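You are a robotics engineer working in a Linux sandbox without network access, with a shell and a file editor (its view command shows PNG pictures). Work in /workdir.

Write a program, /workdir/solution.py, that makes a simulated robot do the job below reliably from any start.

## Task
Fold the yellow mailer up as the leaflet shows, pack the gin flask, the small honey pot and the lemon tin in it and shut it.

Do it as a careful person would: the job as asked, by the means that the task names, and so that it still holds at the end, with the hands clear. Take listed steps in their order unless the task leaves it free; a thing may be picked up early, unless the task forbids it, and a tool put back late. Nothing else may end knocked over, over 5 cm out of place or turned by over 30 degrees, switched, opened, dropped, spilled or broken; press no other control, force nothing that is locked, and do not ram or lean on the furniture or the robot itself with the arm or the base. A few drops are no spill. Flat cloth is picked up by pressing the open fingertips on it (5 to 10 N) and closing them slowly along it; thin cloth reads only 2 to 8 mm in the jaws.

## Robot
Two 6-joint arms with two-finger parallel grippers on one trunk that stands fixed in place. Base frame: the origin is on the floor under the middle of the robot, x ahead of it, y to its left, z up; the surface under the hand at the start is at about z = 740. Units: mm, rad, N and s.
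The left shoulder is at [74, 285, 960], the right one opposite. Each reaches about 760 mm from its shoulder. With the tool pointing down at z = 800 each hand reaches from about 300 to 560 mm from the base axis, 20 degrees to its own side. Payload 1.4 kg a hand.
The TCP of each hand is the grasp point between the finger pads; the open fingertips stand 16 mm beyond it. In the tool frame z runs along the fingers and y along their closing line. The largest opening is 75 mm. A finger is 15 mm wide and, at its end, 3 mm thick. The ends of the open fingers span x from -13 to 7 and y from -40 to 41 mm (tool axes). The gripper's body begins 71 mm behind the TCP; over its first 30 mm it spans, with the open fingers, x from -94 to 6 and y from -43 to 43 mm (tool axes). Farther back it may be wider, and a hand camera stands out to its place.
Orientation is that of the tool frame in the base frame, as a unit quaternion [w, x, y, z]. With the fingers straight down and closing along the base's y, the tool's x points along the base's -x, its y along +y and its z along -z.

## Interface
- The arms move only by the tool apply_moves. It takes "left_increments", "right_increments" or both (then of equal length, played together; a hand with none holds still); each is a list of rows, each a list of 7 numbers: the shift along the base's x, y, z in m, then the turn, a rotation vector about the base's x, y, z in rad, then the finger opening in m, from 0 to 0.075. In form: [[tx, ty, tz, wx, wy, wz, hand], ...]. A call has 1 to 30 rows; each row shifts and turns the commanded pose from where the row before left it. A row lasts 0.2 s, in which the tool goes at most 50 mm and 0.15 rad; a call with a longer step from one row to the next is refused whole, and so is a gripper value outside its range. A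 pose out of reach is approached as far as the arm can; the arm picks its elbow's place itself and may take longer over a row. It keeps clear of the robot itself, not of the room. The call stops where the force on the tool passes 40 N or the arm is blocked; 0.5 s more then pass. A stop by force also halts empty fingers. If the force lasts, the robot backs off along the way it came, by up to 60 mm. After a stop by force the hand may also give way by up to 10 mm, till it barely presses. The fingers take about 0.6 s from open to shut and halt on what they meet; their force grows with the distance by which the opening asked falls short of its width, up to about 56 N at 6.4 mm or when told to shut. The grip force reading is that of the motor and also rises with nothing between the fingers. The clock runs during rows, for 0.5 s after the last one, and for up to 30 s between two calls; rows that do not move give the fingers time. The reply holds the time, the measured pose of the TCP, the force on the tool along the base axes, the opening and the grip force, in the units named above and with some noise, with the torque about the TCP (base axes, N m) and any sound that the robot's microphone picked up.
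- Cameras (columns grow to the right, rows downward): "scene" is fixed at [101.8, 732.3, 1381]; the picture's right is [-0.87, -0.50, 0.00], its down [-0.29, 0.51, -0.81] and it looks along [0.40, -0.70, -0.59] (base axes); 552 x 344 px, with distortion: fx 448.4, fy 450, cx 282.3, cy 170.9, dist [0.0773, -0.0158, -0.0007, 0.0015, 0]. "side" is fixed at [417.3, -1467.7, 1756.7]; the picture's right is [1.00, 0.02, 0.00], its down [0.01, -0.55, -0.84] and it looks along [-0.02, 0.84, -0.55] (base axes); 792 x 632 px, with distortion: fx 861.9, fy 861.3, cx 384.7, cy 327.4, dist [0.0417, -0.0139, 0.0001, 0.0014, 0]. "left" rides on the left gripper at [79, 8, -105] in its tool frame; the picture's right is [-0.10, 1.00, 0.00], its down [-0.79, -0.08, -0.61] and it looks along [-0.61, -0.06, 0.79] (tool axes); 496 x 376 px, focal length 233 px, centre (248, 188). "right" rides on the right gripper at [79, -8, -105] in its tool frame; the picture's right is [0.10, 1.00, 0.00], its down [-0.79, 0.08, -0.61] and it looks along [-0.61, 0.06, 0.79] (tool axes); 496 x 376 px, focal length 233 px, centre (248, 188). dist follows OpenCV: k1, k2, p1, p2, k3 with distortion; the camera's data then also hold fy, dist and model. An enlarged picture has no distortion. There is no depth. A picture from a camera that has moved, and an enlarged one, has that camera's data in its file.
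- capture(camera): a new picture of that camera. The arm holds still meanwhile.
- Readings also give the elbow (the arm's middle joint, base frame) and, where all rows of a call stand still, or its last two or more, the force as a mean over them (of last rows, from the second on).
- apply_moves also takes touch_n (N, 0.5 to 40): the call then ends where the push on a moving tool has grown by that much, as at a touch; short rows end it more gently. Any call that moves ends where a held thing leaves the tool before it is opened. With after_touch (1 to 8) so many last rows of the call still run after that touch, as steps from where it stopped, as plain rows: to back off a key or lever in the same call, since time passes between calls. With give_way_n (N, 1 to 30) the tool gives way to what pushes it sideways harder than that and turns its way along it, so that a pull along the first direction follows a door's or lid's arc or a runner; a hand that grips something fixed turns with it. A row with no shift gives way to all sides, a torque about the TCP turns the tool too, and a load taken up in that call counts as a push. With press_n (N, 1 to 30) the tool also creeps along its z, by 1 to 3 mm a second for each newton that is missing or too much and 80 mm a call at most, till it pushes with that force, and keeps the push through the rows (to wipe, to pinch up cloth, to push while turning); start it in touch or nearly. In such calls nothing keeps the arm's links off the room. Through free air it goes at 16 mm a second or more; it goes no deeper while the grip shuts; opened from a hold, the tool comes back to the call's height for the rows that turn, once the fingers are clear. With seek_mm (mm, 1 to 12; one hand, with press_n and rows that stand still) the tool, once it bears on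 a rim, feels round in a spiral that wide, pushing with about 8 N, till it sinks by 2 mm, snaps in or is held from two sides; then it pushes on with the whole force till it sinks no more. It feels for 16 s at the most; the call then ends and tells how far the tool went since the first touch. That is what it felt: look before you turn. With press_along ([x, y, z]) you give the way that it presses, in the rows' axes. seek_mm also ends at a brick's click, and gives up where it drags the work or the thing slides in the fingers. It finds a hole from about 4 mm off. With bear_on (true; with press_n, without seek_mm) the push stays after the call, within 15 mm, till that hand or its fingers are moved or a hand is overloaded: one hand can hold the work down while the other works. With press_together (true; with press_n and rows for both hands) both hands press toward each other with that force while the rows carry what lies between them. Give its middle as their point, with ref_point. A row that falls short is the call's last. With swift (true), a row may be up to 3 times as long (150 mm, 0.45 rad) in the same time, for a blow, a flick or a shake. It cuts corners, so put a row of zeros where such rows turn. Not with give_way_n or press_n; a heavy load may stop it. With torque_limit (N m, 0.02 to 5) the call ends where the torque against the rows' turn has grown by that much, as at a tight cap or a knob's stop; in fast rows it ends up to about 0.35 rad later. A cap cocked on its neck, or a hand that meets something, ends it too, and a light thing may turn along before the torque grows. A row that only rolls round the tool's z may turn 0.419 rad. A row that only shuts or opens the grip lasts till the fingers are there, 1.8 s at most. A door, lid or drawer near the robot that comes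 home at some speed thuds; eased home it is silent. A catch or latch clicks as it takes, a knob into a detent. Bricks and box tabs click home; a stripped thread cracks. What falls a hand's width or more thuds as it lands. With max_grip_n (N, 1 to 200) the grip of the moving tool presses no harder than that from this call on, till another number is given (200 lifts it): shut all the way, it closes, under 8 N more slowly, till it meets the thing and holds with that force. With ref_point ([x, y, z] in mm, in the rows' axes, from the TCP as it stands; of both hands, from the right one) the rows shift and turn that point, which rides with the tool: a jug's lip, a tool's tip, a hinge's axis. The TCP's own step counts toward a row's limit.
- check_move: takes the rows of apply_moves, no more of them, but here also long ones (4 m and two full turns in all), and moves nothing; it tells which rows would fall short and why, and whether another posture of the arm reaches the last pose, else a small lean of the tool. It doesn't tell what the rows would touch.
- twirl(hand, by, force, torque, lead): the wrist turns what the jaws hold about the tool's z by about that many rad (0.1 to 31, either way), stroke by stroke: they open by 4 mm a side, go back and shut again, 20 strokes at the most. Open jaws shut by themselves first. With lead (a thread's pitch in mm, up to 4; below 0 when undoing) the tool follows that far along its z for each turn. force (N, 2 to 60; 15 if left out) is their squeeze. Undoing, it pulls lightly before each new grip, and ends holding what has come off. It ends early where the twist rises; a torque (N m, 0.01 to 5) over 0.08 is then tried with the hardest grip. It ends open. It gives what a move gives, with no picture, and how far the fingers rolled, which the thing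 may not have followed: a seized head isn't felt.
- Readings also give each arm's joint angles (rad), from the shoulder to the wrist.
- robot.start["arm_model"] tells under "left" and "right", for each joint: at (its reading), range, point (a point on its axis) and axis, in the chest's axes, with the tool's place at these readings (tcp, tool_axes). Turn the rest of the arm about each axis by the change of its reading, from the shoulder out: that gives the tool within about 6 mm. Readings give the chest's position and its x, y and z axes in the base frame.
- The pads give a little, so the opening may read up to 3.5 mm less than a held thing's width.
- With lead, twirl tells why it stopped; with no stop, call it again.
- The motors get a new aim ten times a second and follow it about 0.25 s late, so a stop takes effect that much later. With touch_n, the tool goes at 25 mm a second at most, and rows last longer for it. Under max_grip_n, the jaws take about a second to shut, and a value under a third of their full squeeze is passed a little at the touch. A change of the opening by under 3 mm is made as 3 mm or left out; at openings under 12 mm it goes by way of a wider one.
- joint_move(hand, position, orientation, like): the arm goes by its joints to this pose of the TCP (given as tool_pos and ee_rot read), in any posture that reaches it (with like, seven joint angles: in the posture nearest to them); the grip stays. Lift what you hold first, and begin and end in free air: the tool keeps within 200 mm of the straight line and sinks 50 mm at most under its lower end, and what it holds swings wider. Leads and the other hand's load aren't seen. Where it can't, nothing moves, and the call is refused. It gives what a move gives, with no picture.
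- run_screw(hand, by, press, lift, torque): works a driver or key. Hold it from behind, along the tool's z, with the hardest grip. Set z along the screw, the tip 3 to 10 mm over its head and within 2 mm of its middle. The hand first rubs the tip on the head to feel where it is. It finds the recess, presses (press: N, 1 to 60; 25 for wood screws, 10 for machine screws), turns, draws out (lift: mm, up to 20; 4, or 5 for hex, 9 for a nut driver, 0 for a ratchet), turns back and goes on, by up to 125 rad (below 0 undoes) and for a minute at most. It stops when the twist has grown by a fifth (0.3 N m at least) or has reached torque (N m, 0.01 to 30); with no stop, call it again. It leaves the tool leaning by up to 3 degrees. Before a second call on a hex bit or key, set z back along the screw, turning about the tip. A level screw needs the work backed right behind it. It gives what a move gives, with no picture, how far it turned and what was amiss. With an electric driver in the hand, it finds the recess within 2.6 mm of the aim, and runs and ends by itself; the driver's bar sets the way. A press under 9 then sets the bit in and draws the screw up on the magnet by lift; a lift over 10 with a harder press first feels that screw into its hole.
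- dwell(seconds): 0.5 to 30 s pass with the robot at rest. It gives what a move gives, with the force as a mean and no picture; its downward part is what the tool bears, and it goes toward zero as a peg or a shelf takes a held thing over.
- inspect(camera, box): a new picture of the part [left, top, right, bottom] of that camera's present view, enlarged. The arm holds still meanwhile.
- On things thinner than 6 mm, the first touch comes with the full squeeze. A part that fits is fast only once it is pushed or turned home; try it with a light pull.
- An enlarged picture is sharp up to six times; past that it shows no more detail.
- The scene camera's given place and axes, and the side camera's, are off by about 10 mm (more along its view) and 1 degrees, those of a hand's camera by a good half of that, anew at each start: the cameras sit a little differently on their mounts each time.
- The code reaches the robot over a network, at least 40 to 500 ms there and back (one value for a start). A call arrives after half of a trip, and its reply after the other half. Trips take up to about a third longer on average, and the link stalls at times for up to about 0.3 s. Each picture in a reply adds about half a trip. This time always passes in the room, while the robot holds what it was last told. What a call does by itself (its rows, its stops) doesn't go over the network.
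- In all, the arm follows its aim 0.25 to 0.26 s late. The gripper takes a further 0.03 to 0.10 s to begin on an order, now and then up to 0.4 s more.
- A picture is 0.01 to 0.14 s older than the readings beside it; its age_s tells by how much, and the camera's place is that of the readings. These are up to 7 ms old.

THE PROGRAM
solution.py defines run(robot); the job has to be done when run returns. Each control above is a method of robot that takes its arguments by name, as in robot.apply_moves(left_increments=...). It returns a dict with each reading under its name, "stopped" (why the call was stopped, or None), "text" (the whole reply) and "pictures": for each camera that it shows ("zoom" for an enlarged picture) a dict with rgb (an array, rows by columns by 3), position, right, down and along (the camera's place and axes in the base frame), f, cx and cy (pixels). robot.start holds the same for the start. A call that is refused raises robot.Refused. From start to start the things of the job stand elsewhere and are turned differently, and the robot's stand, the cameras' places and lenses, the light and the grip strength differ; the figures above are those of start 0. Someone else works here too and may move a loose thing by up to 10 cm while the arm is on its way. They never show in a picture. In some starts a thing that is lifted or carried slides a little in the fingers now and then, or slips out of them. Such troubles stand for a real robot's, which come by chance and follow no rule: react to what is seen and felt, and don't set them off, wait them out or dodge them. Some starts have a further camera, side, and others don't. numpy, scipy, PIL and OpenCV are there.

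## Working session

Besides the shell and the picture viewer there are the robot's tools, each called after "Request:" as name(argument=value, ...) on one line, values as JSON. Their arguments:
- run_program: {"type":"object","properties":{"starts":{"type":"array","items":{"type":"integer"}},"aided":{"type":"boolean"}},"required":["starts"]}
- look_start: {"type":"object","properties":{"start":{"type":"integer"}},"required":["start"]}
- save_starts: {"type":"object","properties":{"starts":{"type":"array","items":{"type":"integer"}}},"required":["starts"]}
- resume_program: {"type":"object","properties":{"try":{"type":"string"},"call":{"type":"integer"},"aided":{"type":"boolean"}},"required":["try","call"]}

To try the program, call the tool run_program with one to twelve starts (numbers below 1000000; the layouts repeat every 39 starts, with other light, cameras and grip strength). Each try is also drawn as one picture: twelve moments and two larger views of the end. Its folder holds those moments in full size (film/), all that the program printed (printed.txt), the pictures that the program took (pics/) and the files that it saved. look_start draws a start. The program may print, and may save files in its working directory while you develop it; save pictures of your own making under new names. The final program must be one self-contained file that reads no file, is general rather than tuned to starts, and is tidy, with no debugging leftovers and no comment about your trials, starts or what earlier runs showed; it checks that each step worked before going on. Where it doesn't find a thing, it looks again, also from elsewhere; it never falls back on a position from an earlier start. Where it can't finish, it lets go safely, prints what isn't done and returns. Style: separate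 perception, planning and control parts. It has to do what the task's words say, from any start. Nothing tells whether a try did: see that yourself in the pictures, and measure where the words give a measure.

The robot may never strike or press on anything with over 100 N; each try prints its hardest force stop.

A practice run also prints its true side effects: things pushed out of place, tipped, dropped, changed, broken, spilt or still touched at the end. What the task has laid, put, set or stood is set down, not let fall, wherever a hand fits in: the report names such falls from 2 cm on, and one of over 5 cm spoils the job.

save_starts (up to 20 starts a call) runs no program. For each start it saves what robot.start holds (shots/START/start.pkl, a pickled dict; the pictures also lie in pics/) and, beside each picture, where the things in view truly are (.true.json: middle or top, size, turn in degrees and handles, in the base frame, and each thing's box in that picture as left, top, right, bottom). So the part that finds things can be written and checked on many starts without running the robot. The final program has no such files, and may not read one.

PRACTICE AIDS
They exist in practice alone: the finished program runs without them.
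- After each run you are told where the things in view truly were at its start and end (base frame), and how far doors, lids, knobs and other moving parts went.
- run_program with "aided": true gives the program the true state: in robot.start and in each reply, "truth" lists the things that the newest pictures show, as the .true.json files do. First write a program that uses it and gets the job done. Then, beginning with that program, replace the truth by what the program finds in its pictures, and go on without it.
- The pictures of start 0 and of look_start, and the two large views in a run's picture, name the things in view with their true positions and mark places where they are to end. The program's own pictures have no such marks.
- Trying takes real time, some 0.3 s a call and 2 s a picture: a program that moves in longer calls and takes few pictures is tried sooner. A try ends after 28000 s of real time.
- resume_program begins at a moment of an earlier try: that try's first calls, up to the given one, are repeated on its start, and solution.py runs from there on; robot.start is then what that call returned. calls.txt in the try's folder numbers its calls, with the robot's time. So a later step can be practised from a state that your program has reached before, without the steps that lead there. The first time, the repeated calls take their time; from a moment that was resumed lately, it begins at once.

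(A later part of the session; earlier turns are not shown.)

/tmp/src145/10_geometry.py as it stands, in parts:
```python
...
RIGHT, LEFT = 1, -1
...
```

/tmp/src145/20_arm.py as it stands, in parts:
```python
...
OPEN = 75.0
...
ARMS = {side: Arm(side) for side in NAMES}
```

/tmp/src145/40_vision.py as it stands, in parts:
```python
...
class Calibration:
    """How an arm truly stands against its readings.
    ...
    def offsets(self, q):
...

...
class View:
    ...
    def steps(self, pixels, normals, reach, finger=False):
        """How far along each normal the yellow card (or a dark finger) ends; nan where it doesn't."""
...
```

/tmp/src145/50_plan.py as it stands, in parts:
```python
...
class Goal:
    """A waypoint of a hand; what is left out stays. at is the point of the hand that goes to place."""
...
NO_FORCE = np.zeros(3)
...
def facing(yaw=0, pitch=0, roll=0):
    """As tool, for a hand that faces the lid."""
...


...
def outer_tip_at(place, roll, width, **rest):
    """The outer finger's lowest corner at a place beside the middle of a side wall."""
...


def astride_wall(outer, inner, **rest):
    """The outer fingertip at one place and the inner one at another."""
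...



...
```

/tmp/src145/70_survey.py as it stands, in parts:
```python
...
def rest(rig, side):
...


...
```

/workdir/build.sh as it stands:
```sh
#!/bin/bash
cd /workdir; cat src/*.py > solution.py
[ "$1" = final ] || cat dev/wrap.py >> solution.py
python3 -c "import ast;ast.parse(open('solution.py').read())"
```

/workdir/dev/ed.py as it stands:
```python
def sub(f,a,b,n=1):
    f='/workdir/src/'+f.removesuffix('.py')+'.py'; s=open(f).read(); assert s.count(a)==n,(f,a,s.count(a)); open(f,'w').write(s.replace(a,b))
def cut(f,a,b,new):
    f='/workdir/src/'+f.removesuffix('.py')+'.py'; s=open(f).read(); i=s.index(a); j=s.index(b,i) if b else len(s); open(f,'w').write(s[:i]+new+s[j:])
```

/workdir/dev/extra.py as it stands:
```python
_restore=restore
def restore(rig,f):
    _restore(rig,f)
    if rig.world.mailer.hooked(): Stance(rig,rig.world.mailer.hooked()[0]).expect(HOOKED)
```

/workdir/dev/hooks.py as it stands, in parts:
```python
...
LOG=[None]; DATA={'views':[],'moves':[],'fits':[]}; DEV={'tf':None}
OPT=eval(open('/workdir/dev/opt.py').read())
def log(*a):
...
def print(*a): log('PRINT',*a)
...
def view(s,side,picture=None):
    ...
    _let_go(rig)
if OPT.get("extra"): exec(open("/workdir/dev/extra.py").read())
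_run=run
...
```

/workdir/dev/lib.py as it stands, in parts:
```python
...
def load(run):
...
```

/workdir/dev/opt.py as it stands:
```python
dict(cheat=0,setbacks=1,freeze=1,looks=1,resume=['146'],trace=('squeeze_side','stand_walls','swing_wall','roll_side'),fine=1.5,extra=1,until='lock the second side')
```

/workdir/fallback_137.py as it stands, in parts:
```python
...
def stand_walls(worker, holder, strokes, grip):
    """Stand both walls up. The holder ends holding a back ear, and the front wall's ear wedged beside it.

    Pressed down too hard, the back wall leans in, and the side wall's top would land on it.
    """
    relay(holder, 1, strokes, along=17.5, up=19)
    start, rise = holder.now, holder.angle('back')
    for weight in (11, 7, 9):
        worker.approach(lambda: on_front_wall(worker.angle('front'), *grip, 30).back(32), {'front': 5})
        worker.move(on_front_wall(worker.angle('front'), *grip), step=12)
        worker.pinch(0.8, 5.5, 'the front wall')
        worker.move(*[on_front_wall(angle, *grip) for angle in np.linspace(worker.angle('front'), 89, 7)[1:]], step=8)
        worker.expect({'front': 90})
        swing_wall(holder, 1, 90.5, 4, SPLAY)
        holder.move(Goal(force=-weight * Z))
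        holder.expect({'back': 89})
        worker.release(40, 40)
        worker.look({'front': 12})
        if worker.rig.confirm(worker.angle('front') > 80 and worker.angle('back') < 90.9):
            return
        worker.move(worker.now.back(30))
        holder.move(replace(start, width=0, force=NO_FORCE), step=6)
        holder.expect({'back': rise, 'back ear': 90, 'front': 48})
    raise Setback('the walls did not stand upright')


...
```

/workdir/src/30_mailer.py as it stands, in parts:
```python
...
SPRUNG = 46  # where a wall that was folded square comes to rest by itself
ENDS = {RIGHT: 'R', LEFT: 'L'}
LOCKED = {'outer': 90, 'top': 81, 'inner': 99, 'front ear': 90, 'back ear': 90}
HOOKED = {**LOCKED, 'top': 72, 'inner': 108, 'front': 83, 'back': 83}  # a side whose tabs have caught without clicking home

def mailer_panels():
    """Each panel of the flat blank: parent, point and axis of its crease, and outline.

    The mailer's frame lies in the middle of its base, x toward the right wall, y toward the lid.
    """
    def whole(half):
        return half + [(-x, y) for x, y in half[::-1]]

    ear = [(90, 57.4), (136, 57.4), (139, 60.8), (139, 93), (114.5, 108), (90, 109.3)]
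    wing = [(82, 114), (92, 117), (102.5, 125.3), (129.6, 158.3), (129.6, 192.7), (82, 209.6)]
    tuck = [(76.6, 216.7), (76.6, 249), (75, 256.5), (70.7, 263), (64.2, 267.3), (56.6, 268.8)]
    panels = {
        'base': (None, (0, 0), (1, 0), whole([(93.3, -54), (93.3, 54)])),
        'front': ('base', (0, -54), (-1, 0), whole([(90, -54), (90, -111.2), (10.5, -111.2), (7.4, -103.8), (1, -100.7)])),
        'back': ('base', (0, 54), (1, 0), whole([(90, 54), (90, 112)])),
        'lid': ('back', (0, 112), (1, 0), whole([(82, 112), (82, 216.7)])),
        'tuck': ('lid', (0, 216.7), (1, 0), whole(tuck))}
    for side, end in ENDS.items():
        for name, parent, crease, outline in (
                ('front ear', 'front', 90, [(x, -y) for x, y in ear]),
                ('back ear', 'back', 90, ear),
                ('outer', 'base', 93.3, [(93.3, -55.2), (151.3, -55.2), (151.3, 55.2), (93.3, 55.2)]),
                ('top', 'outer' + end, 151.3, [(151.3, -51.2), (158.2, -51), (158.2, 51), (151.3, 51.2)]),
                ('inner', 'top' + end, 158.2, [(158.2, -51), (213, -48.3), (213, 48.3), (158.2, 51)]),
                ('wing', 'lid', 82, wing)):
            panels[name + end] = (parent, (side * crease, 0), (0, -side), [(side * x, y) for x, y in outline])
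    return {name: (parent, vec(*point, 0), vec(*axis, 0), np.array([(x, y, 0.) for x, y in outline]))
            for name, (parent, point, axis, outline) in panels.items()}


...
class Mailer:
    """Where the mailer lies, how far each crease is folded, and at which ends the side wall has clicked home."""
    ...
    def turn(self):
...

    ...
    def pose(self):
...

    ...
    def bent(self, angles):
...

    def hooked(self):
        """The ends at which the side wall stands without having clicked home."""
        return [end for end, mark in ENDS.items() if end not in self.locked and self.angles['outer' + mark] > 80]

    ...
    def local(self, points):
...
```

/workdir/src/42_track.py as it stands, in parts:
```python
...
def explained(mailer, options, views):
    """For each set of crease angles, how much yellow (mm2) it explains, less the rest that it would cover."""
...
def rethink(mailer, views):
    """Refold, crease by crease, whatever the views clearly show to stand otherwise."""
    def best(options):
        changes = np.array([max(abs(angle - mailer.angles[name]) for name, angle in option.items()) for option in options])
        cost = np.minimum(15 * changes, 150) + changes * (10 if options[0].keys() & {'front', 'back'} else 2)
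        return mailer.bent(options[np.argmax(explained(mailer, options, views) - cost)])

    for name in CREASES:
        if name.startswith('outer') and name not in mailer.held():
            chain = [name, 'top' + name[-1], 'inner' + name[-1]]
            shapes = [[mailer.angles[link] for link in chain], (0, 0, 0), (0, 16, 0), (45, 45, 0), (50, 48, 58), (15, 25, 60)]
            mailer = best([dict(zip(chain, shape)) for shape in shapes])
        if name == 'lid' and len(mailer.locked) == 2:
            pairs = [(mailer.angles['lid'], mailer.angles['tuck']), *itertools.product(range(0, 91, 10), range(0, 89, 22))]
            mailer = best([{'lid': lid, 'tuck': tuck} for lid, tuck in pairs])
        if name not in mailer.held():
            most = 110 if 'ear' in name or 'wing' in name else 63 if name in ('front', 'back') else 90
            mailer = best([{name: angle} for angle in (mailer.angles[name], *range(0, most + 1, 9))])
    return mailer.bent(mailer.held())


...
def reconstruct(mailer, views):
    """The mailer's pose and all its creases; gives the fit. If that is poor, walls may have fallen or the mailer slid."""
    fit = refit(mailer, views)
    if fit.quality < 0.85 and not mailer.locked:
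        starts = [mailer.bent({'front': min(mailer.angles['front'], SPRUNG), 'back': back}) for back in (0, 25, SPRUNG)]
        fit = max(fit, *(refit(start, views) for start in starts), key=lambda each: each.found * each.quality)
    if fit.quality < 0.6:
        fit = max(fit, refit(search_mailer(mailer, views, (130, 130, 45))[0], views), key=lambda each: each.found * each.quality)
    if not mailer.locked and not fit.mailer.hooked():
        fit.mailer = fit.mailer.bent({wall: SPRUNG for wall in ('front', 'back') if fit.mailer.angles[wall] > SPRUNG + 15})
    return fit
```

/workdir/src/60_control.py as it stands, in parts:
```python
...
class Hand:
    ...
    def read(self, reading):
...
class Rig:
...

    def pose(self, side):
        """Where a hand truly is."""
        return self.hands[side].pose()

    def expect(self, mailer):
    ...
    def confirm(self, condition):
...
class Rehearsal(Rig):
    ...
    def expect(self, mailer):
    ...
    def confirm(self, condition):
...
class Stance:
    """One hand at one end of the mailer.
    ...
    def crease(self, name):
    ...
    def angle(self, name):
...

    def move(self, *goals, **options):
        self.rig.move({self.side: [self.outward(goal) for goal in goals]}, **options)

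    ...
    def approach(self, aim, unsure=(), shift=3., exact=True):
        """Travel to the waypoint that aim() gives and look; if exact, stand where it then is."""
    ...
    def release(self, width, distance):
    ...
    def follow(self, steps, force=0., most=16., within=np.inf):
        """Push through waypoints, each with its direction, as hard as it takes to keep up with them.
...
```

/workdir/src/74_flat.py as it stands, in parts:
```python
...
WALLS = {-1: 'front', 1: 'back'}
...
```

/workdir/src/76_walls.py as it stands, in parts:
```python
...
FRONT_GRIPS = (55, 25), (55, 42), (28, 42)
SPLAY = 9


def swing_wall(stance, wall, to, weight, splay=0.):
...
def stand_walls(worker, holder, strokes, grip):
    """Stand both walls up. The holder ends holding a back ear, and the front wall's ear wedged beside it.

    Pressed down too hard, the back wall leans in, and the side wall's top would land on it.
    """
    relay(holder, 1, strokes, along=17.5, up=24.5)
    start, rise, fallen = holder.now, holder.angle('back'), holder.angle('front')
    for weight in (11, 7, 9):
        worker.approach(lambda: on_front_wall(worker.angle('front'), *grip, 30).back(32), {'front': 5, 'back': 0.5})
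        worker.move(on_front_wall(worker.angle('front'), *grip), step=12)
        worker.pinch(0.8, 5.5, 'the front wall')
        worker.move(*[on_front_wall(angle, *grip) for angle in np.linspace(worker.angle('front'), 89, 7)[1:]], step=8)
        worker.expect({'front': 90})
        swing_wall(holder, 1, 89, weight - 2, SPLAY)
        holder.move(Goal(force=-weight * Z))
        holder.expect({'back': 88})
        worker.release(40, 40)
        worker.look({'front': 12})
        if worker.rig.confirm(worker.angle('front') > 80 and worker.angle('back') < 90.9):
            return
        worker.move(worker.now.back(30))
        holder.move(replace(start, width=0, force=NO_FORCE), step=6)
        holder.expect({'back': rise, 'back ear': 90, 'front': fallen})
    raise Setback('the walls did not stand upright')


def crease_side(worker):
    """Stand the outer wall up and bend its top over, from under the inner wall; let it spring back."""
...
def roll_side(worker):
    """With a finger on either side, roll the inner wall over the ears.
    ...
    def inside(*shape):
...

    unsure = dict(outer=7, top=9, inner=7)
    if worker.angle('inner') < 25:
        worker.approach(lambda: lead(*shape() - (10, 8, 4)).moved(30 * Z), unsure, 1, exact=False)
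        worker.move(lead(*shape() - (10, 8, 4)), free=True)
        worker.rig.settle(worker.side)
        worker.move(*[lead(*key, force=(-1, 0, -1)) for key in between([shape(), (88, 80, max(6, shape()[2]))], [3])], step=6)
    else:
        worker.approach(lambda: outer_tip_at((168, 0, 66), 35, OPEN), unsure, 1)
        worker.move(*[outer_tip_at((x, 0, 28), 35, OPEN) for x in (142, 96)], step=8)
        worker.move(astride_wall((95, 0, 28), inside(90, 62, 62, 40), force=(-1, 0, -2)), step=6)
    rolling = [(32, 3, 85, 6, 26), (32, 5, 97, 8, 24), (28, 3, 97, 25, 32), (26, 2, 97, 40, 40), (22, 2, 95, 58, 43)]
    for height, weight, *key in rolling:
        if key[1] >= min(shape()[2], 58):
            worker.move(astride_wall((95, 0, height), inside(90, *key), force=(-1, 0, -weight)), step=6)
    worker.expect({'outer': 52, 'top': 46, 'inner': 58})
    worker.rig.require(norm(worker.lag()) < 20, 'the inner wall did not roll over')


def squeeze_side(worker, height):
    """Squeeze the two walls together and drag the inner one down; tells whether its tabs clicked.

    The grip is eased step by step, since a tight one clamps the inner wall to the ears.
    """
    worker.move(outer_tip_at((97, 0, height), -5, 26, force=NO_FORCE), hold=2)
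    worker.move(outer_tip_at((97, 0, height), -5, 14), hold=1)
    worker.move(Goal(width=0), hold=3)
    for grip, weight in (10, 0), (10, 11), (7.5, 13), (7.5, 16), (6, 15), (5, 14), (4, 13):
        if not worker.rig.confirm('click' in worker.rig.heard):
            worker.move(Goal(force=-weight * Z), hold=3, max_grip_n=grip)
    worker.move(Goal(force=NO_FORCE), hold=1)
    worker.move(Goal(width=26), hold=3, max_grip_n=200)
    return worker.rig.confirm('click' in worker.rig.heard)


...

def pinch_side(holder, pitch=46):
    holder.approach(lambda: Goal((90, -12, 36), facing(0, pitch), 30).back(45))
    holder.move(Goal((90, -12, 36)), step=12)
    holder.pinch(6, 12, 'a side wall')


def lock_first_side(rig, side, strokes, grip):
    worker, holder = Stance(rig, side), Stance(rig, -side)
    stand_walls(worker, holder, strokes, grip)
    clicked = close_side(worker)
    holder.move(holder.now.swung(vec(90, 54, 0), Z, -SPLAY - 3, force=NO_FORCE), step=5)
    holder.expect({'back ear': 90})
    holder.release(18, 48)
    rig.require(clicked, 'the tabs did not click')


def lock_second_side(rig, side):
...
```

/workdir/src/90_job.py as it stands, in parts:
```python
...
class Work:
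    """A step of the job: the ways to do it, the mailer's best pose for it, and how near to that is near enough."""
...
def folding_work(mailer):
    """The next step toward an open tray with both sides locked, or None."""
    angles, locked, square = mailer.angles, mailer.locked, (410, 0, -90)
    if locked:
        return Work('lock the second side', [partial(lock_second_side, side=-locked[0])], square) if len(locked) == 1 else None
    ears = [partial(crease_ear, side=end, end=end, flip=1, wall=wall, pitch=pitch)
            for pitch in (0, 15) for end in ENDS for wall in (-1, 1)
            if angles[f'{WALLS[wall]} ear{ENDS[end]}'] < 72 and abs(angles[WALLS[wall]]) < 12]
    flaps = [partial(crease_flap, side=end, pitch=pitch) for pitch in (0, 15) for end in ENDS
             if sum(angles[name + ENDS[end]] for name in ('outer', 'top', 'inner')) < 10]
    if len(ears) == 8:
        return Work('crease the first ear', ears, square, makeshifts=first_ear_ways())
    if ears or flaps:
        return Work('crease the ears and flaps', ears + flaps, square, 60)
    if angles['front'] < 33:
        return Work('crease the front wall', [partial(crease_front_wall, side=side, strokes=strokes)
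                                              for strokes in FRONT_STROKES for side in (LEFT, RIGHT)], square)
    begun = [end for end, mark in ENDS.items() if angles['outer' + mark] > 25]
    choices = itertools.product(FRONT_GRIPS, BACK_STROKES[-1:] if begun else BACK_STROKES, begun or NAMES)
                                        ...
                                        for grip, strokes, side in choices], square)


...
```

```bash
cd /workdir && cat > dev/wg2.py <<'E'
import pickle,glob,sys,numpy as np
src=''.join(open(f).read() for f in sorted(glob.glob('/workdir/src/*.py'))); exec(src)
d=glob.glob(f'/workdir/runs/{sys.argv[1]}')[0]; h=int(sys.argv[2]); a,b=map(int,sys.argv[3:5])
D=pickle.load(open(d+'/data.pkl','rb')); V=D['views']
for c in D['cmd']:
    if c[1]==h and a<=c[0]<=b:
        cal=Calibration(ARMS[h]); cal.value=[u for u in V if u['side']==h and u['n']<=c[0]+3][-1]['cal']
        v=min(V,key=lambda u:abs(u['n']-c[0])); T=Mailer(*v['T']); out=[]
        for q in (c[4],c[3]):
            p,R=ARMS[h].pose(q+cal.offsets(q)); Rl=T.turn.T@R; out.append(f"{T.local(p).round(1)} p{np.degrees(np.arctan2(Rl[1,2],-Rl[2,2])):.1f}")
        print(c[0],c[9],'is',out[0],'cmd',out[1],'F',(c[5]@T.turn).round(0),'T',(np.array(c[6])@T.turn).round(2))
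E
OMP_NUM_THREADS=1 python3 dev/wg2.py '150_*' -1 411 430; echo;  OMP_NUM_THREADS=1 python3 dev/wg2.py '151_*' -1 394 446; echo; OMP_NUM_THREADS=1 python3 dev/wg2.py '146_start192' -1 255 305 | tail -12
```

```text
412 pinch_ear is [-95.5   1.1  49.2] p45.0 cmd [-91.4   6.2  56.6] p45.9 F [-1. -0. -4.] T [ 0.02 -0.01  0.01]
413 pinch_ear is [-95.4   5.6  53. ] p45.4 cmd [-91.5   9.7  58.5] p45.9 F [ 0. -0. -2.] T [-0.02  0.08  0.01]
414 pinch_ear is [-94.8   3.2  50.6] p45.0 cmd [-94.    2.9  47.6] p44.6 F [-1. -1.  2.] T [ 0.02  0.01 -0.03]
415 pinch_ear is [-93.   34.5  21.9] p45.1 cmd [-90.3  36.9  19.2] p45.1 F [-2. -3.  2.] T [0.01 0.05 0.1 ]
416 pinch_ear is [-92.2  34.9  20.8] p45.1 cmd [-90.3  36.9  19.2] p45.1 F [-2. -2.  2.] T [-0.02  0.04  0.04]
424 swing_wall is [-94.3  34.7  23.2] p54.0 cmd [-122.8  -10.   -26. ] p43.5 F [-3.  2. 15.] T [-1.11 -0.03  0.1 ]
425 stand_walls is [-95.4  34.1  22. ] p54.0 cmd [-129.2  -18.7  -33.7] p41.4 F [-3.  2. 17.] T [-1.1  -0.08 -0.03]

395 pinch_ear is [-91.9  51.8  70.9] p2.6 cmd [-91.5  50.9  67.1] p2.2 F [-4. -6. -0.] T [ 0.   -0.06  0.01]
396 pinch_ear is [-92.8  53.6  28.8] p2.4 cmd [-94.9  50.2  20. ] p1.7 F [-1.  0.  1.] T [-0.04  0.01  0.09]
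397 pinch_ear is [-92.4  52.9  27.5] p2.2 cmd [-94.9  50.2  20. ] p1.7 F [-1. -4.  2.] T [-0.03 -0.02  0.03]
405 swing_wall is [-89.1  32.2  18. ] p49.7 cmd [-116.4  -12.3  -28.7] p39.8 F [ 1.  4. 14.] T [-1.25  0.26  0.17]
406 stand_walls is [-88.7  32.3  18.2] p49.9 cmd [-122.5  -22.1  -36.8] p37.6 F [-1.  3. 15.] T [-1.31  0.2   0.05]
420 squeeze_side is [-90.6  30.7  17.5] p50.4 cmd [-118.2  -22.6  -36.4] p37.5 F [-1.  3. 14.] T [-1.14  0.11  0.05]
444 lock_first_side is [-80.9  29.8  19.3] p50.9 cmd [-83.5  32.1  15.8] p51.0 F [-4. -4.  4.] T [-0.13  0.06 -0.1 ]
445 lock_first_side is [-81.6  30.4  19.4] p51.0 cmd [-83.5  32.1  15.8] p51.0 F [ 1.  0. -0.] T [-0.01  0.03 -0.02]
446 lock_first_side is [-82.6  -6.1  47.5] p50.9 cmd [-85.3  -7.7  51.7] p51.4 F [ 2.  4. -3.] T [ 0.03 -0.12 -0.09]

255 pinch_ear is [-85.3  44.8  70.9] p2.8 cmd [-84.7  42.7  66.2] p2.4 F [-1. -1. -0.] T [-0.02 -0.07 -0.03]
257 pinch_ear is [-86.4  50.7  70.2] p2.7 cmd [-90.   50.9  66.3] p2.4 F [-1. -3. -0.] T [-0.02 -0.03  0.04]
258 pinch_ear is [-87.7  54.   28.9] p2.8 cmd [-91.3  51.7  20.5] p2.3 F [ 1. -0.  2.] T [-0.07  0.01  0.04]
259 pinch_ear is [-88.7  54.7  28.5] p3.0 cmd [-91.3  51.7  20.5] p2.3 F [1. 1. 3.] T [ 0.02 -0.01  0.11]
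270 swing_wall is [-92.5  31.9  17.4] p48.3 cmd [-105.1   11.2   -8. ] p44.4 F [-0.  1. 11.] T [-1.31  0.2   0.04]
271 stand_walls is [-91.7  30.9  15.9] p48.1 cmd [-126.1  -21.1  -38.2] p36.9 F [-0.  0. 16.] T [-1.3   0.23  0.12]
302 squeeze_side is [-92.6  29.4  14.3] p48.3 cmd [-121.8  -19.3  -36.7] p36.9 F [-4. -2. 16.] T [-0.38 -0.09  0.03]
```

```bash
cd /workdir && python3 - <<'E'
exec(open('/workdir/dev/ed.py').read())
sub('76_walls',"    worker.expect({'outer': 52, 'top': 46, 'inner': 58})\n","    worker.expect(ROLLED)\n")
cut('76_walls',"def squeeze_side","def pinch_side",'''def astride_side(height, width):
    return outer_tip_at((97, 0, height), -5, width, force=NO_FORCE)


def bear_down(worker, steps):
    """Push down, with one grip and weight after another, until the tabs click."""
    for grip, weight in steps:
        if not worker.rig.confirm('click' in worker.rig.heard):
            worker.move(Goal(force=-weight * Z), hold=3, max_grip_n=grip)
    worker.move(Goal(force=NO_FORCE), hold=1)


def squeeze_side(worker, steps):
    """Squeeze the two walls together and drag the inner one down by these steps."""
    worker.move(astride_side(20, 26), hold=2)
    worker.move(astride_side(20, 14), hold=1)
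    worker.move(Goal(width=0), hold=3)
    bear_down(worker, steps)
    worker.move(Goal(width=26), hold=3, max_grip_n=200)
    worker.move(Goal((90, -10, 45), facing(0, 30), 26), Goal((90, -10, 78)))


def press_top(worker):
    """Lay the fingers across a side wall whose tabs have only caught, and press on it."""
    def aim(height):
        return Goal((87, 0, height), facing(yaw, 48), 24, at=(6, 0, -14))

    for yaw in (65, 45, 90, 25):
        with contextlib.suppress(Infeasible):
            worker.approach(lambda: aim(90))
            worker.move(aim(61), step=8)
            bear_down(worker, [(200, weight) for weight in (7, 12, 17, 22)])
            return worker.move(aim(90))


def close_side(worker):
    """Do what is left to do of one side wall; tells whether it clicked home."""
    rig, mailer = worker.rig, worker.rig.world.mailer
    rig.heard = ''
    if worker.angle('outer') < 25:
        crease_side(worker)
    for _ in range(2):
        if worker.angle('outer') < 80:
            roll_side(worker)
        else:
            worker.approach(lambda: astride_side(78, 26))
        squeeze_side(worker, EASING)
        if not rig.confirm('click' in rig.heard):
            worker.move(Goal((90, -10, 100)))
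            worker.choose(CAUGHT, ROLLED)
            if worker.angle('outer') > 80:
                press_top(worker)
        if rig.confirm('click' in rig.heard):
            rig.expect(replace(rig.world.mailer, locked=(*mailer.locked, worker.end)))
            worker.expect(LOCKED)
            return True
    return False


def free_side(rig, side):
    """Squeeze a side wall whose tabs have only caught, which lifts them out, and let it spring open."""
    worker = Stance(rig, side)
    rest(rig, -side)
    worker.approach(lambda: astride_side(78, 26))
    squeeze_side(worker, ())
    worker.expect({**ROLLED, 'front': SPRUNG, 'back': SPRUNG})


''')
sub('76_walls',"SPLAY = 9\n","SPLAY = 9\nEASING = (10, 0), (10, 11), (7.5, 13), (7.5, 16), (6, 15)  # grip and weight; a tight grip clamps the inner wall to the ears\n")
sub('76_walls',"""    holder.release(18, 48)
""","""    holder.release(18, 48)
    if not clicked:
        worker.expect(dict.fromkeys(WALLS.values(), LEANING if worker.angle('outer') > 80 else SPRUNG))
""")
sub('76_walls',"start, rise, fallen = holder.now, holder.angle('back'), holder.angle('front')\n","start, rise = holder.now, holder.angle('back')\n")
sub('76_walls',"'back ear': 90, 'front': fallen})","'back ear': 90, 'front': 48})")
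cut('30_mailer',"LOCKED = {","\n\ndef mailer_panels","""ROLLED = {'outer': 50, 'top': 45, 'inner': 60}  # a side wall that was rolled over the ears and has sprung open
CAUGHT = {'outer': 90, 'top': 74, 'inner': 105}  # one whose tabs have entered their slots without clicking
LOCKED = {'outer': 90, 'top': 81, 'inner': 99, 'front ear': 90, 'back ear': 90}
""")
sub('30_mailer',"ENDS = {RIGHT","LEANING = 82  # where it comes to rest with an ear in a side wall that has only caught\nENDS = {RIGHT")
sub('30_mailer',"""    def hooked(self):
        \"\"\"The ends at which the side wall stands without having clicked home.\"\"\"""","""    def caught(self):
        \"\"\"The ends at which the side wall stands without having clicked home.\"\"\"""")
sub('42_track',"fit.mailer.hooked()","fit.mailer.caught()")
sub('42_track',"(45, 45, 0), (50, 48, 58), (15, 25, 60)]","(45, 45, 0), ROLLED.values(), (15, 25, 60)]")
sub('60_control','''    def pose(self, side):
        """Where a hand truly is."""''','''    def choose(self, side, options):
        """See which of these sets of crease angles the mailer has."""
        mailer = self.world.mailer
        self.expect(mailer.bent(options[explained(mailer, options, [self.view(side)]).argmax()]))

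    def pose(self, side):
        """Where a hand truly is."""''')
sub('60_control','''    def move(self, *goals, **options):''','''    def choose(self, *options):
        self.rig.choose(self.side, [{self.crease(name): angle for name, angle in option.items()} for option in options])

    def move(self, *goals, **options):''')
sub('90_job',"    if locked:\n        return Work('lock the second","    if mailer.caught() and not locked:\n        return Work('free the side wall', [partial(free_side, side=mailer.caught()[0])], square, 300)\n    if locked:\n        return Work('lock the second")
open('dev/extra.py','w').write('''_restore=restore
def restore(rig,f):
    _restore(rig,f)
    if rig.world.mailer.caught(): Stance(rig,rig.world.mailer.caught()[0]).expect({**CAUGHT,'front':82,'back':82})
''')
open('dev/opt.py','w').write("dict(cheat=0,setbacks=2,freeze=1,looks=1,resume=['146'],trace=('squeeze_side','bear_down','roll_side'),fine=1.5,extra=1,until='lock the second side')")
E
./build.sh && OMP_NUM_THREADS=1 timeout 250 python3 dev/sim.py q 12 2>&1 | tail -3 | cut -c1-250
```

```text
12 rows 5670 cpu 6 n 23 slides 4 parks 1 [402.   0. -90.] 
```

Request:
resume_program(try="146_start167", call=391, aided=true)

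```text
start 167: the program ran to its end; ended at 1039 s after 77 calls; force stops 0; side effects: kit box left back ear is still touched; picture: runs/152_start167/film.png
truly, at the start (base frame, mm): yellow mailer middle [362.0, -7.0, 741.0], turned -117.0 degrees; gin flask middle [366.0, 239.0, 751.0], turned -101.0 degrees; yellow mailer inside top [366.0, -9.0, 743.0], turned -117.0 degrees; small honey pot middle [551.0, -395.0, 756.0], turned 159.0 degrees; lemon tin middle [415.0, -273.0, 749.0], turned 69.0 degrees; yellow mailer left front ear middle [340.0, 131.0, 741.0], turned to -0.0 degrees (shut 90.0, open 0.0); yellow mailer right inner wall middle [278.0, -174.0, 741.0], turned to 0.0 degrees (shut 90.0, open 0.0); yellow mailer right back ear middle [384.0, -145.0, 741.0], turned to 0.0 degrees (shut 90.0, open 0.0); yellow mailer front wall middle [288.0, 30.0, 741.0], turned to 0.0 degrees (shut 90.0, open 0.0); yellow mailer right wall top middle [293.0, -146.0, 741.0], turned to 0.0 degrees (shut 90.0, open 0.0); yellow mailer right outer wall middle [307.0, -117.0, 741.0], turned to -0.0 degrees (shut 90.0, open 0.0); yellow mailer left outer wall middle [417.0, 102.0, 741.0], turned to -0.0 degrees (shut 90.0, open 0.0); yellow mailer left wall top middle [431.0, 131.0, 741.0], turned to 0.0 degrees (shut 90.0, open 0.0); yellow mailer right lid wing middle [463.0, -173.0, 741.0], turned to 0.0 degrees (shut 90.0, open 0.0); yellow mailer left inner wall middle [446.0, 160.0, 741.0], turned to 0.0 degrees (shut 90.0, open 0.0); yellow mailer right front ear middle [238.0, -72.0, 741.0], turned to -0.0 degrees (shut 90.0, open 0.0)
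truly, at the end (base frame, mm): yellow mailer middle [401.0, -23.0, 745.0], turned -88.0 degrees; gin flask middle [380.0, 370.0, 751.0], turned -107.0 degrees; yellow mailer inside top [405.0, -23.0, 746.0], turned -88.0 degrees; small honey pot middle [551.0, -395.0, 756.0], turned 159.0 degrees; lemon tin middle [365.0, -383.0, 749.0], turned 70.0 degrees; yellow mailer left back ear middle [431.0, 75.0, 770.0], turned to 73.6 degrees (shut 90.0, open 0.0); yellow mailer right inner wall middle [405.0, -145.0, 816.0], turned to 71.6 degrees (shut 90.0, open 0.0); yellow mailer left outer wall middle [397.0, 99.0, 742.0], turned to 2.5 degrees (shut 90.0, open 0.0); yellow mailer right wall top middle [405.0, -161.0, 790.0], turned to 13.8 degrees (shut 90.0, open 0.0); yellow mailer left wall top middle [396.0, 131.0, 743.0], turned to 15.5 degrees (shut 90.0, open 0.0); yellow mailer right outer wall middle [404.0, -138.0, 768.0], turned to 40.6 degrees (shut 90.0, open 0.0); yellow mailer right lid wing middle [465.0, -121.0, 859.0], turned to 0.0 degrees (shut 90.0, open 0.0); yellow mailer left front ear middle [346.0, 65.0, 778.0], turned to 92.4 degrees (shut 90.0, open 0.0); yellow mailer right front ear middle [352.0, -112.0, 784.0], turned to 94.9 degrees (shut 90.0, open 0.0); yellow mailer right back ear middle [436.0, -110.0, 777.0], turned to 94.0 degrees (shut 90.0, open 0.0); yellow mailer left inner wall middle [395.0, 161.0, 753.0], turned to 2.1 degrees (shut 90.0, open 0.0)
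truly, parts that move: yellow mailer left front ear turns from 90 (shut) to 0 (open) degrees: -0 at the start, -0 to 92.7 on the way, 92.4 at the end; yellow mailer right inner wall turns from 90 (shut) to 0 (open) degrees: 0 at the start, 0 to 129 on the way, 71.6 at the end; yellow mailer right back ear turns from 90 (shut) to 0 (open) degrees: 0 at the start, 0 to 118.8 on the way, 94 at the end; yellow mailer front wall turns from 90 (shut) to 0 (open) degrees: 0 at the start, 0 to 92.3 on the way, 88.3 at the end; yellow mailer right wall top turns from 90 (shut) to 0 (open) degrees: 0 at the start, -13 to 43.4 on the way, 13.8 at the end; yellow mailer right outer wall turns from 90 (shut) to 0 (open) degrees: -0 at the start, -0 to 82.7 on the way, 40.6 at the end; yellow mailer left outer wall turns from 90 (shut) to 0 (open) degrees: -0 at the start, -0 to 10.2 on the way, 2.5 at the end; yellow mailer left wall top turns from 90 (shut) to 0 (open) degrees: 0 at the start, 0 to 15.5 on the way, 15.5 at the end
```

Request:
resume_program(try="146_start190", call=408, aided=true)

```text
start 190: the program ran to its end; ended at 1110 s after 89 calls; force stops 0; side effects: none; picture: runs/153_start190/film.png
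truly, at the start (base frame, mm): yellow mailer middle [385.0, -103.0, 741.0], turned -74.0 degrees; gin flask middle [371.0, 342.0, 751.0], turned -63.0 degrees; yellow mailer inside top [389.0, -101.0, 743.0], turned -74.0 degrees; small honey pot middle [493.0, -355.0, 756.0], turned -174.0 degrees; lemon tin middle [539.0, -272.0, 749.0], turned -101.0 degrees; yellow mailer left inner wall middle [333.0, 76.0, 741.0], turned to 0.0 degrees (shut 90.0, open 0.0); yellow mailer left wall top middle [342.0, 46.0, 741.0], turned to 0.0 degrees (shut 90.0, open 0.0); yellow mailer left outer wall middle [351.0, 15.0, 741.0], turned to -0.0 degrees (shut 90.0, open 0.0); yellow mailer left front ear middle [275.0, -17.0, 741.0], turned to -0.0 degrees (shut 90.0, open 0.0); yellow mailer left back ear middle [432.0, 29.0, 741.0], turned to 0.0 degrees (shut 90.0, open 0.0); yellow mailer right front ear middle [339.0, -235.0, 741.0], turned to -0.0 degrees (shut 90.0, open 0.0); yellow mailer left lid wing middle [515.0, 43.0, 741.0], turned to 0.0 degrees (shut 90.0, open 0.0); yellow mailer front wall middle [306.0, -126.0, 741.0], turned to 0.0 degrees (shut 90.0, open 0.0); yellow mailer back wall middle [465.0, -79.0, 741.0], turned to -0.0 degrees (shut 90.0, open 0.0); yellow mailer right outer wall middle [420.0, -220.0, 741.0], turned to -0.0 degrees (shut 90.0, open 0.0); yellow mailer right wall top middle [429.0, -251.0, 741.0], turned to 0.0 degrees (shut 90.0, open 0.0)
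truly, at the end (base frame, mm): yellow mailer middle [420.0, 14.0, 741.0], turned -85.0 degrees; gin flask middle [371.0, 342.0, 751.0], turned -63.0 degrees; yellow mailer inside top [424.0, 14.0, 743.0], turned -85.0 degrees; small honey pot middle [493.0, -355.0, 756.0], turned -174.0 degrees; lemon tin middle [539.0, -272.0, 749.0], turned -101.0 degrees; yellow mailer left lid wing middle [472.0, 122.0, 852.0], turned to 0.9 degrees (shut 90.0, open 0.0); yellow mailer right lid wing middle [489.0, -84.0, 852.0], turned to 0.1 degrees (shut 90.0, open 0.0); yellow mailer right wall top middle [427.0, -76.0, 800.0], turned to 80.4 degrees (shut 90.0, open 0.0); yellow mailer tuck flap middle [486.0, 20.0, 929.0], turned to 0.0 degrees (shut 90.0, open 0.0); yellow mailer left front ear middle [382.0, 99.0, 769.0], turned to 94.0 degrees (shut 90.0, open 0.0); yellow mailer right outer wall middle [428.0, -79.0, 771.0], turned to 89.6 degrees (shut 90.0, open 0.0); yellow mailer right inner wall middle [427.0, -72.0, 772.0], turned to 98.8 degrees (shut 90.0, open 0.0); yellow mailer left inner wall middle [404.0, 198.0, 754.0], turned to 4.9 degrees (shut 90.0, open 0.0); yellow mailer left back ear middle [444.0, 107.0, 771.0], turned to 89.2 degrees (shut 90.0, open 0.0); yellow mailer left wall top middle [407.0, 168.0, 743.0], turned to 15.0 degrees (shut 90.0, open 0.0); yellow mailer right back ear middle [459.0, -73.0, 771.0], turned to 89.5 degrees (shut 90.0, open 0.0)
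truly, parts that move: yellow mailer left inner wall turns from 90 (shut) to 0 (open) degrees: 0 at the start, 0 to 4.9 on the way, 4.9 at the end; yellow mailer left wall top turns from 90 (shut) to 0 (open) degrees: 0 at the start, 0 to 15 on the way, 15 at the end; yellow mailer left outer wall turns from 90 (shut) to 0 (open) degrees: -0 at the start, -0 to 1.2 on the way, 0.7 at the end; yellow mailer left front ear turns from 90 (shut) to 0 (open) degrees: -0 at the start, -0 to 102 on the way, 94 at the end; yellow mailer left back ear turns from 90 (shut) to 0 (open) degrees: 0 at the start, 0 to 89.7 on the way, 89.2 at the end; yellow mailer right front ear turns from 90 (shut) to 0 (open) degrees: -0 at the start, -0 to 91 on the way, 89.5 at the end; yellow mailer left lid wing turns from 90 (shut) to 0 (open) degrees: 0 at the start, 0 to 1 on the way, 0.9 at the end; yellow mailer front wall turns from 90 (shut) to 0 (open) degrees: 0 at the start, 0 to 89.2 on the way, 89.2 at the end
```

```bash
cd /workdir && for r in 152_start167 153_start190; do grep -v "^  \. .*\(squeeze_\|bear_dow\) [^tb]*$" runs/$r/log.txt | sed 's/ l -.*w[0-9.]* box/ box/' | cut -c1-185 | head -40; done
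```

```text
RESUME /workdir/runs/146_start167/s391.pkl 0.0000
391 DO lock_first_side s=1 s=[(45, 43), (52, 90)] g=[55 25] 0.1s
  394 v0 look pinch_ear l q0.95/92 d[ 0.2  1.1 -0.3] tip[-0.  -0.2  0.1] err[ 0.2  0.4 -0.7] iR=63/58
  400 v1 look stand_wall r q0.87/160 d[-2.8 -4.  -0.2] tip[1.1 0.4 0.6] err[ 2.4 -2.3 -0. ] tR=55/42 iR=63/58
  409 v2 look stand_wall r q0.86/133 d[-1.1  2.1  1.4] tip[0. 0. 0.] err[ 2.4 -2.2  0.1] tR=52/43
  412 v3 look roll_side r q0.76/119 d[-0.2 -0.3  0. ] tip[0.3 0.6 0.3] err[ 2.2 -1.4  0.2] 
  . 415 roll_sid r 74,-1,49 lag -7,1,3 w75.0 box -2,1,-0 front=88.4 back=87.1 feR=87.0 beR=86.3 oR=65.5 tR=43.3 iR=58.6 feL=88.5 beL=81.3 tL=15.5 iL=2.0
  . 416 roll_sid r 76,6,45 lag -2,-6,-8 w50.4 box -4,5,2 feR=103.9 beR=97.9 oR=70.5 tR=-13.0 iR=129.0 oL=2.7
  . 417 roll_sid r 66,12,45 lag 14,-12,-21 w52.8 box -10,8,3 front=92.3 feR=127.9 beR=117.8 oR=78.5 tR=-1.2 iR=117.4
PRINT Setback while trying to lock the first side: the inner wall did not roll over.
   at ['lock_first_side:2337', 'close_side:2303', 'roll_side:2257', 'require:1683'] front=92 back=87 feR=128 beR=118 oR=78 iR=117 feL=89 beL=82 oL=4 tL=16
 429 v5 STOCK q0.93 [406.   5. -90.] err[ 0.9 -0.4 -0.3] beR=82/96 tR=23/8 iR=54/71 | front=53 back=45 feR=95 beR=96 oR=52 tR=8 iR=71 feL=91 beL=83 tL=16 
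429 DO lock_first_side s=1 s=[(45, 43), (52, 90)] g=[55 25] 0.1s
  431 v6 look pinch_ear l q0.96/93 d[-1.3  1.1 -0.4] tip[ 0.6 -0.2  0.3] err[-0.3  0.6 -0.5] iR=54/71
  437 v7 look stand_wall r q0.79/170 d[-2.4 -1.9  0.2] tip[ 0.8  0.2 -0. ] err[ 3.2 -2.1 -0.3] iR=54/71
  446 v8 look stand_wall r q0.80/148 d[-0.7  0.1  0.9] tip[0. 0. 0.] err[ 2.6 -3.   0.4] tR=23/8 iR=55/71
  449 v9 look roll_side r q0.71/136 d[-0.   0.  -0.2] tip[-0.   0.1  0.1] err[ 2.5 -2.   0.4] tR=21/8 iR=57/71
  . 451 roll_sid r 73,2,49 lag -6,-1,3 w75.0 box -2,1,-1 front=88.0 feR=95.0 beR=95.3 oR=67.4 tR=13.6 iR=71.5 feL=90.8 oL=0.6
  . 452 roll_sid r 81,1,34 lag -7,-1,3 w53.7  tR=-1.3 iR=113.0
  . 453 roll_sid r 75,5,29 lag 5,-5,-5 w53.7  beR=118.3 oR=81.7 tR=0.7
  . 454 squeeze_ r 75,6,30 lag 9,-6,-8 w53.7 box -3,3,-0
  . 457 bear_dow r 75,7,29 lag 15,-7,-7 w54.1  tR=4.2 iR=109.5
  . 458 bear_dow r 76,5,27 lag 13,-5,-5 w54.1  beR=116.5
  . 460 bear_dow r 77,4,24 lag 12,-4,-2 w54.3  tR=5.7
  . 462 bear_dow r 75,8,26 lag 15,-8,-4 w54.1  beR=114.9
  . 463 squeeze_ r 75,8,26 lag 15,-8,-4 w53.0  tR=0.3 iR=113.7
  . 464 squeeze_ r 96,-11,59 lag -6,1,19 w52.4 box 25,-11,-1 beR=94.0 oR=73.7 tR=-1.4 iR=116.7 oL=10.2
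  468 v11 look roll_side r q0.29/126 d[ 1.4  0.3 -1.1] tip[0. 0. 0.] err[-24.4   3.8  -2.7] beR=86/94 oR=50/41 tR=45/14 iR=60/72 beL=81/74
PRINT Setback while trying to lock the first side: the mailer is not as expected.
   at ['lock_first_side:2337', 'close_side:2303', 'roll_side:2249', 'approach:1830'] front=88 back=86 feR=95 beR=94 oR=41 tR=14 iR=72 feL=92 beL=74 tL=16
END calls 468 cpu 3 clock None
RESUME /workdir/runs/146_start190/s408.pkl 0.0020
408 DO free_side s=1 0.0s
  412 v0 look free_side r q0.65/132 d[2.1 0.8 0.5] tip[-0.7 -0.1  0.1] err[ 0.8 -0.8  0.5] beR=83/90
  . 415 squeeze_ r 84,1,24 lag -1,-1,-2 w26.3  front=82.0 back=82.0 feR=89.8 beR=89.8 oR=89.7 tR=73.3 iR=105.7 feL=95.4 beL=79.7 tL=15.0 iL=4.8
  . 416 squeeze_ r 88,1,23 lag 2,-1,-1 w14.3 box -4,0,-1
  . 417 squeeze_ r 83,4,28 lag 7,-4,-6 w8.6 box -5,3,1 tR=68.7 iR=111.3
  . 419 squeeze_ r 83,5,28 lag 6,-5,-6 w25.7 box 0,3,1 front=79.6 back=79.6 tR=62.2 iR=97.4
  . 420 squeeze_ r 90,-10,77 lag 0,-0,1 w25.7 box 11,-17,-3 iR=94.7
 424 v2 STOCK q0.96 [376. -17. -88.] err[-1.  -0.9 -0.3] tL=22/15 | front=50 back=46 feR=82 beR=77 oR=52 tR=41 iR=60 feL=95 beL=80 tL=15 iL=5 
424 DO slide_by_ear s=1 e=1 f=1 w=-1 p=10 p=[410.   0. -90.] 0.2s
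  427 v3 look pinch_ear r q0.84/121 d[ 0.9 -0.5  0.1] tip[-0.3  0.1  0.1] err[-0.  -1.4 -0.2] beR=72/77
  433 v4 look drag r q0.85/98 d[ 7.  21.4 -0.6] tip[0. 0. 0.] err[ 0.4 -4.6 -0.3] beR=72/79
  435 v5 look drag r q0.85/95 d[-1.6  6.8 -0.7] tip[0. 0. 0.] err[ 0.3 -4.5 -0. ] beR=72/79
 441 v7 STOCK q0.94 [419.   3. -91.] err[-1.4 -0.9 -0. ] beR=70/79 wL=13/1 | front=45 back=46 feR=90 beR=79 oR=42 tR=47 iR=63 feL=95 beL=80 tL=15 iL=5 
441 DO lock_first_side s=1 s=[(45, 43), (52, 90)] g=[55 25] 0.1s
  444 v8 look pinch_ear l q0.92/86 d[-0.2  2.  -0.2] tip[ 0.2 -0.3  0.1] err[-1.7  1.1 -0.1] wL=13/1
  450 v9 look stand_wall r q0.85/120 d[-1.4 -3.1  0.1] tip[0.6 0.5 0.2] err[ 2.9 -2.1 -0. ] wL=13/1
  462 v10 look stand_wall r q0.87/104 d[-2.6  0.5  0.3] tip[0. 0. 0.] err[-0.7 -1.6  0.2] back=88/83 wL=13/1
  464 v11 look roll_side r q0.76/136 d[ 0.1 -0.2 -0.2] tip[-0.3  0.4  0. ] err[-0.6 -1.8  0.7] tR=36/47 iR=72/63 wL=12/1
  . 466 roll_sid r 73,0,48 lag -6,-0,4 w74.6 box 1,2,-0 front=88.2 back=83.1 beR=84.8 oR=66.7 tR=46.6 iR=63.3 beL=82.0
  . 467 roll_sid r 76,-4,34 lag -1,4,3 w43.9  beR=88.4 oR=84.6 tR=56.0 iR=76.6
  . 468 roll_sid r 79,-3,22 lag 0,3,2 w30.1  beR=90.1 oR=90.4 tR=67.2 iR=89.1
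  . 469 squeeze_ r 85,-2,22 lag -1,2,-0 w25.2  tR=70.1 iR=94.7
  . 470 squeeze_ r 89,-0,22 lag 0,0,0 w12.8  tR=68.6 iR=109.4
  . 471 squeeze_ r 88,1,24 lag 2,-1,-2 w8.6  tR=64.7 iR=115.2
  . 474 bear_dow r 88,-4,19 lag 2,4,4 w9.7  tR=69.8 iR=110.2
  . 476 bear_dow r 89,-6,14 lag 1,6,9 w9.7  tR=71.6 iR=108.5
  . 478 squeeze_ r 91,-3,18 lag -1,3,5 w25.7 box 1,-0,-1
  483 v13 look press_top r q0.86/186 d[-1.2 -0.6 -0.8] tip[0.2 0.1 0.3] err[-1.8 -0.4  0. ] beR=74/90
  . 486 bear_dow r 73,9,58 lag 1,-3,-2 w25.6  tR=78.4 iR=100.8
487 heard: click, click
  . 487 bear_dow r 73,7,57 lag 1,-1,-0 w25.6  tR=80.4 iR=98.8
 497 v15 STOCK q0.96 [422.   4. -87.] err[-1.  -1.1  0.3] feL=89/94 tL=22/15 | front=89 back=86 feR=90 beR=90 oR=90 tR=80 iR=99 feL=94 beL=89 tL=15 iL=5 
END calls 497 cpu 4 clock None
```

```bash
cd /workdir && python3 - <<'E'
exec(open('/workdir/dev/ed.py').read())
sub('76_walls',"""        worker.move(*[outer_tip_at((x, 0, 28), 35, OPEN) for x in (142, 96)], step=8)
        worker.move(astride_wall((95, 0, 28), inside(90, 62, 62, 40), force=(-1, 0, -2)), step=6)
""","""        worker.move(outer_tip_at((142, 0, 28), 40, OPEN), step=8)
        worker.follow([(outer_tip_at((x, 0, 28), 40, OPEN), -X) for x in (120, 108, 100, 95)], 1, 7, 2)
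        worker.move(astride_wall((95, 0, 28), inside(90, 62, 62, 35), force=(-1, 0, -2)), step=6)
""")
sub('76_walls',"outer_tip_at((168, 0, 66), 35, OPEN)","outer_tip_at((168, 0, 66), 40, OPEN)")
sub('76_walls',"""    rig, mailer = worker.rig, worker.rig.world.mailer
    rig.heard = ''
    if worker.angle('outer') < 25:
        crease_side(worker)
    for _ in range(2):
""","""    rig, locked = worker.rig, worker.rig.world.mailer.locked
    if worker.angle('outer') < 25:
        crease_side(worker)
    rig.heard = ''
    for _ in range(2):
""")
sub('76_walls',"locked=(*mailer.locked, worker.end)","locked=(*locked, worker.end)")
open('dev/opt.py','w').write("dict(cheat=0,setbacks=6,freeze=0,looks=1,resume=['154'],trace=('stand_walls','crease_side','roll_side','squeeze_side','bear_down','lower_lid','tuck_in'),until='x')")
E
./build.sh && OMP_NUM_THREADS=1 timeout 250 python3 dev/sim.py q 3 2>&1 | tail -1 | cut -c1-250; cat sum.sh; cp -r src /tmp/src153
```

```text
3 rows 6021 cpu 9 n 24 slides 6 parks 0 [402.   0. -90.] 
#!/bin/bash
for d in runs/$1_start*; do echo "== ${d##*start} $(grep STOCK $d/log.txt | tail -1 | sed 's/.*|//; s/front=.*iL=[0-9]*//' | cut -c1-120) | $(tail -2 $d/log.txt | grep -o 'Not done.*')"; grep "PRINT Setb" $d/log.txt | cut -c31-150 | uniq -c | head -5; done
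```

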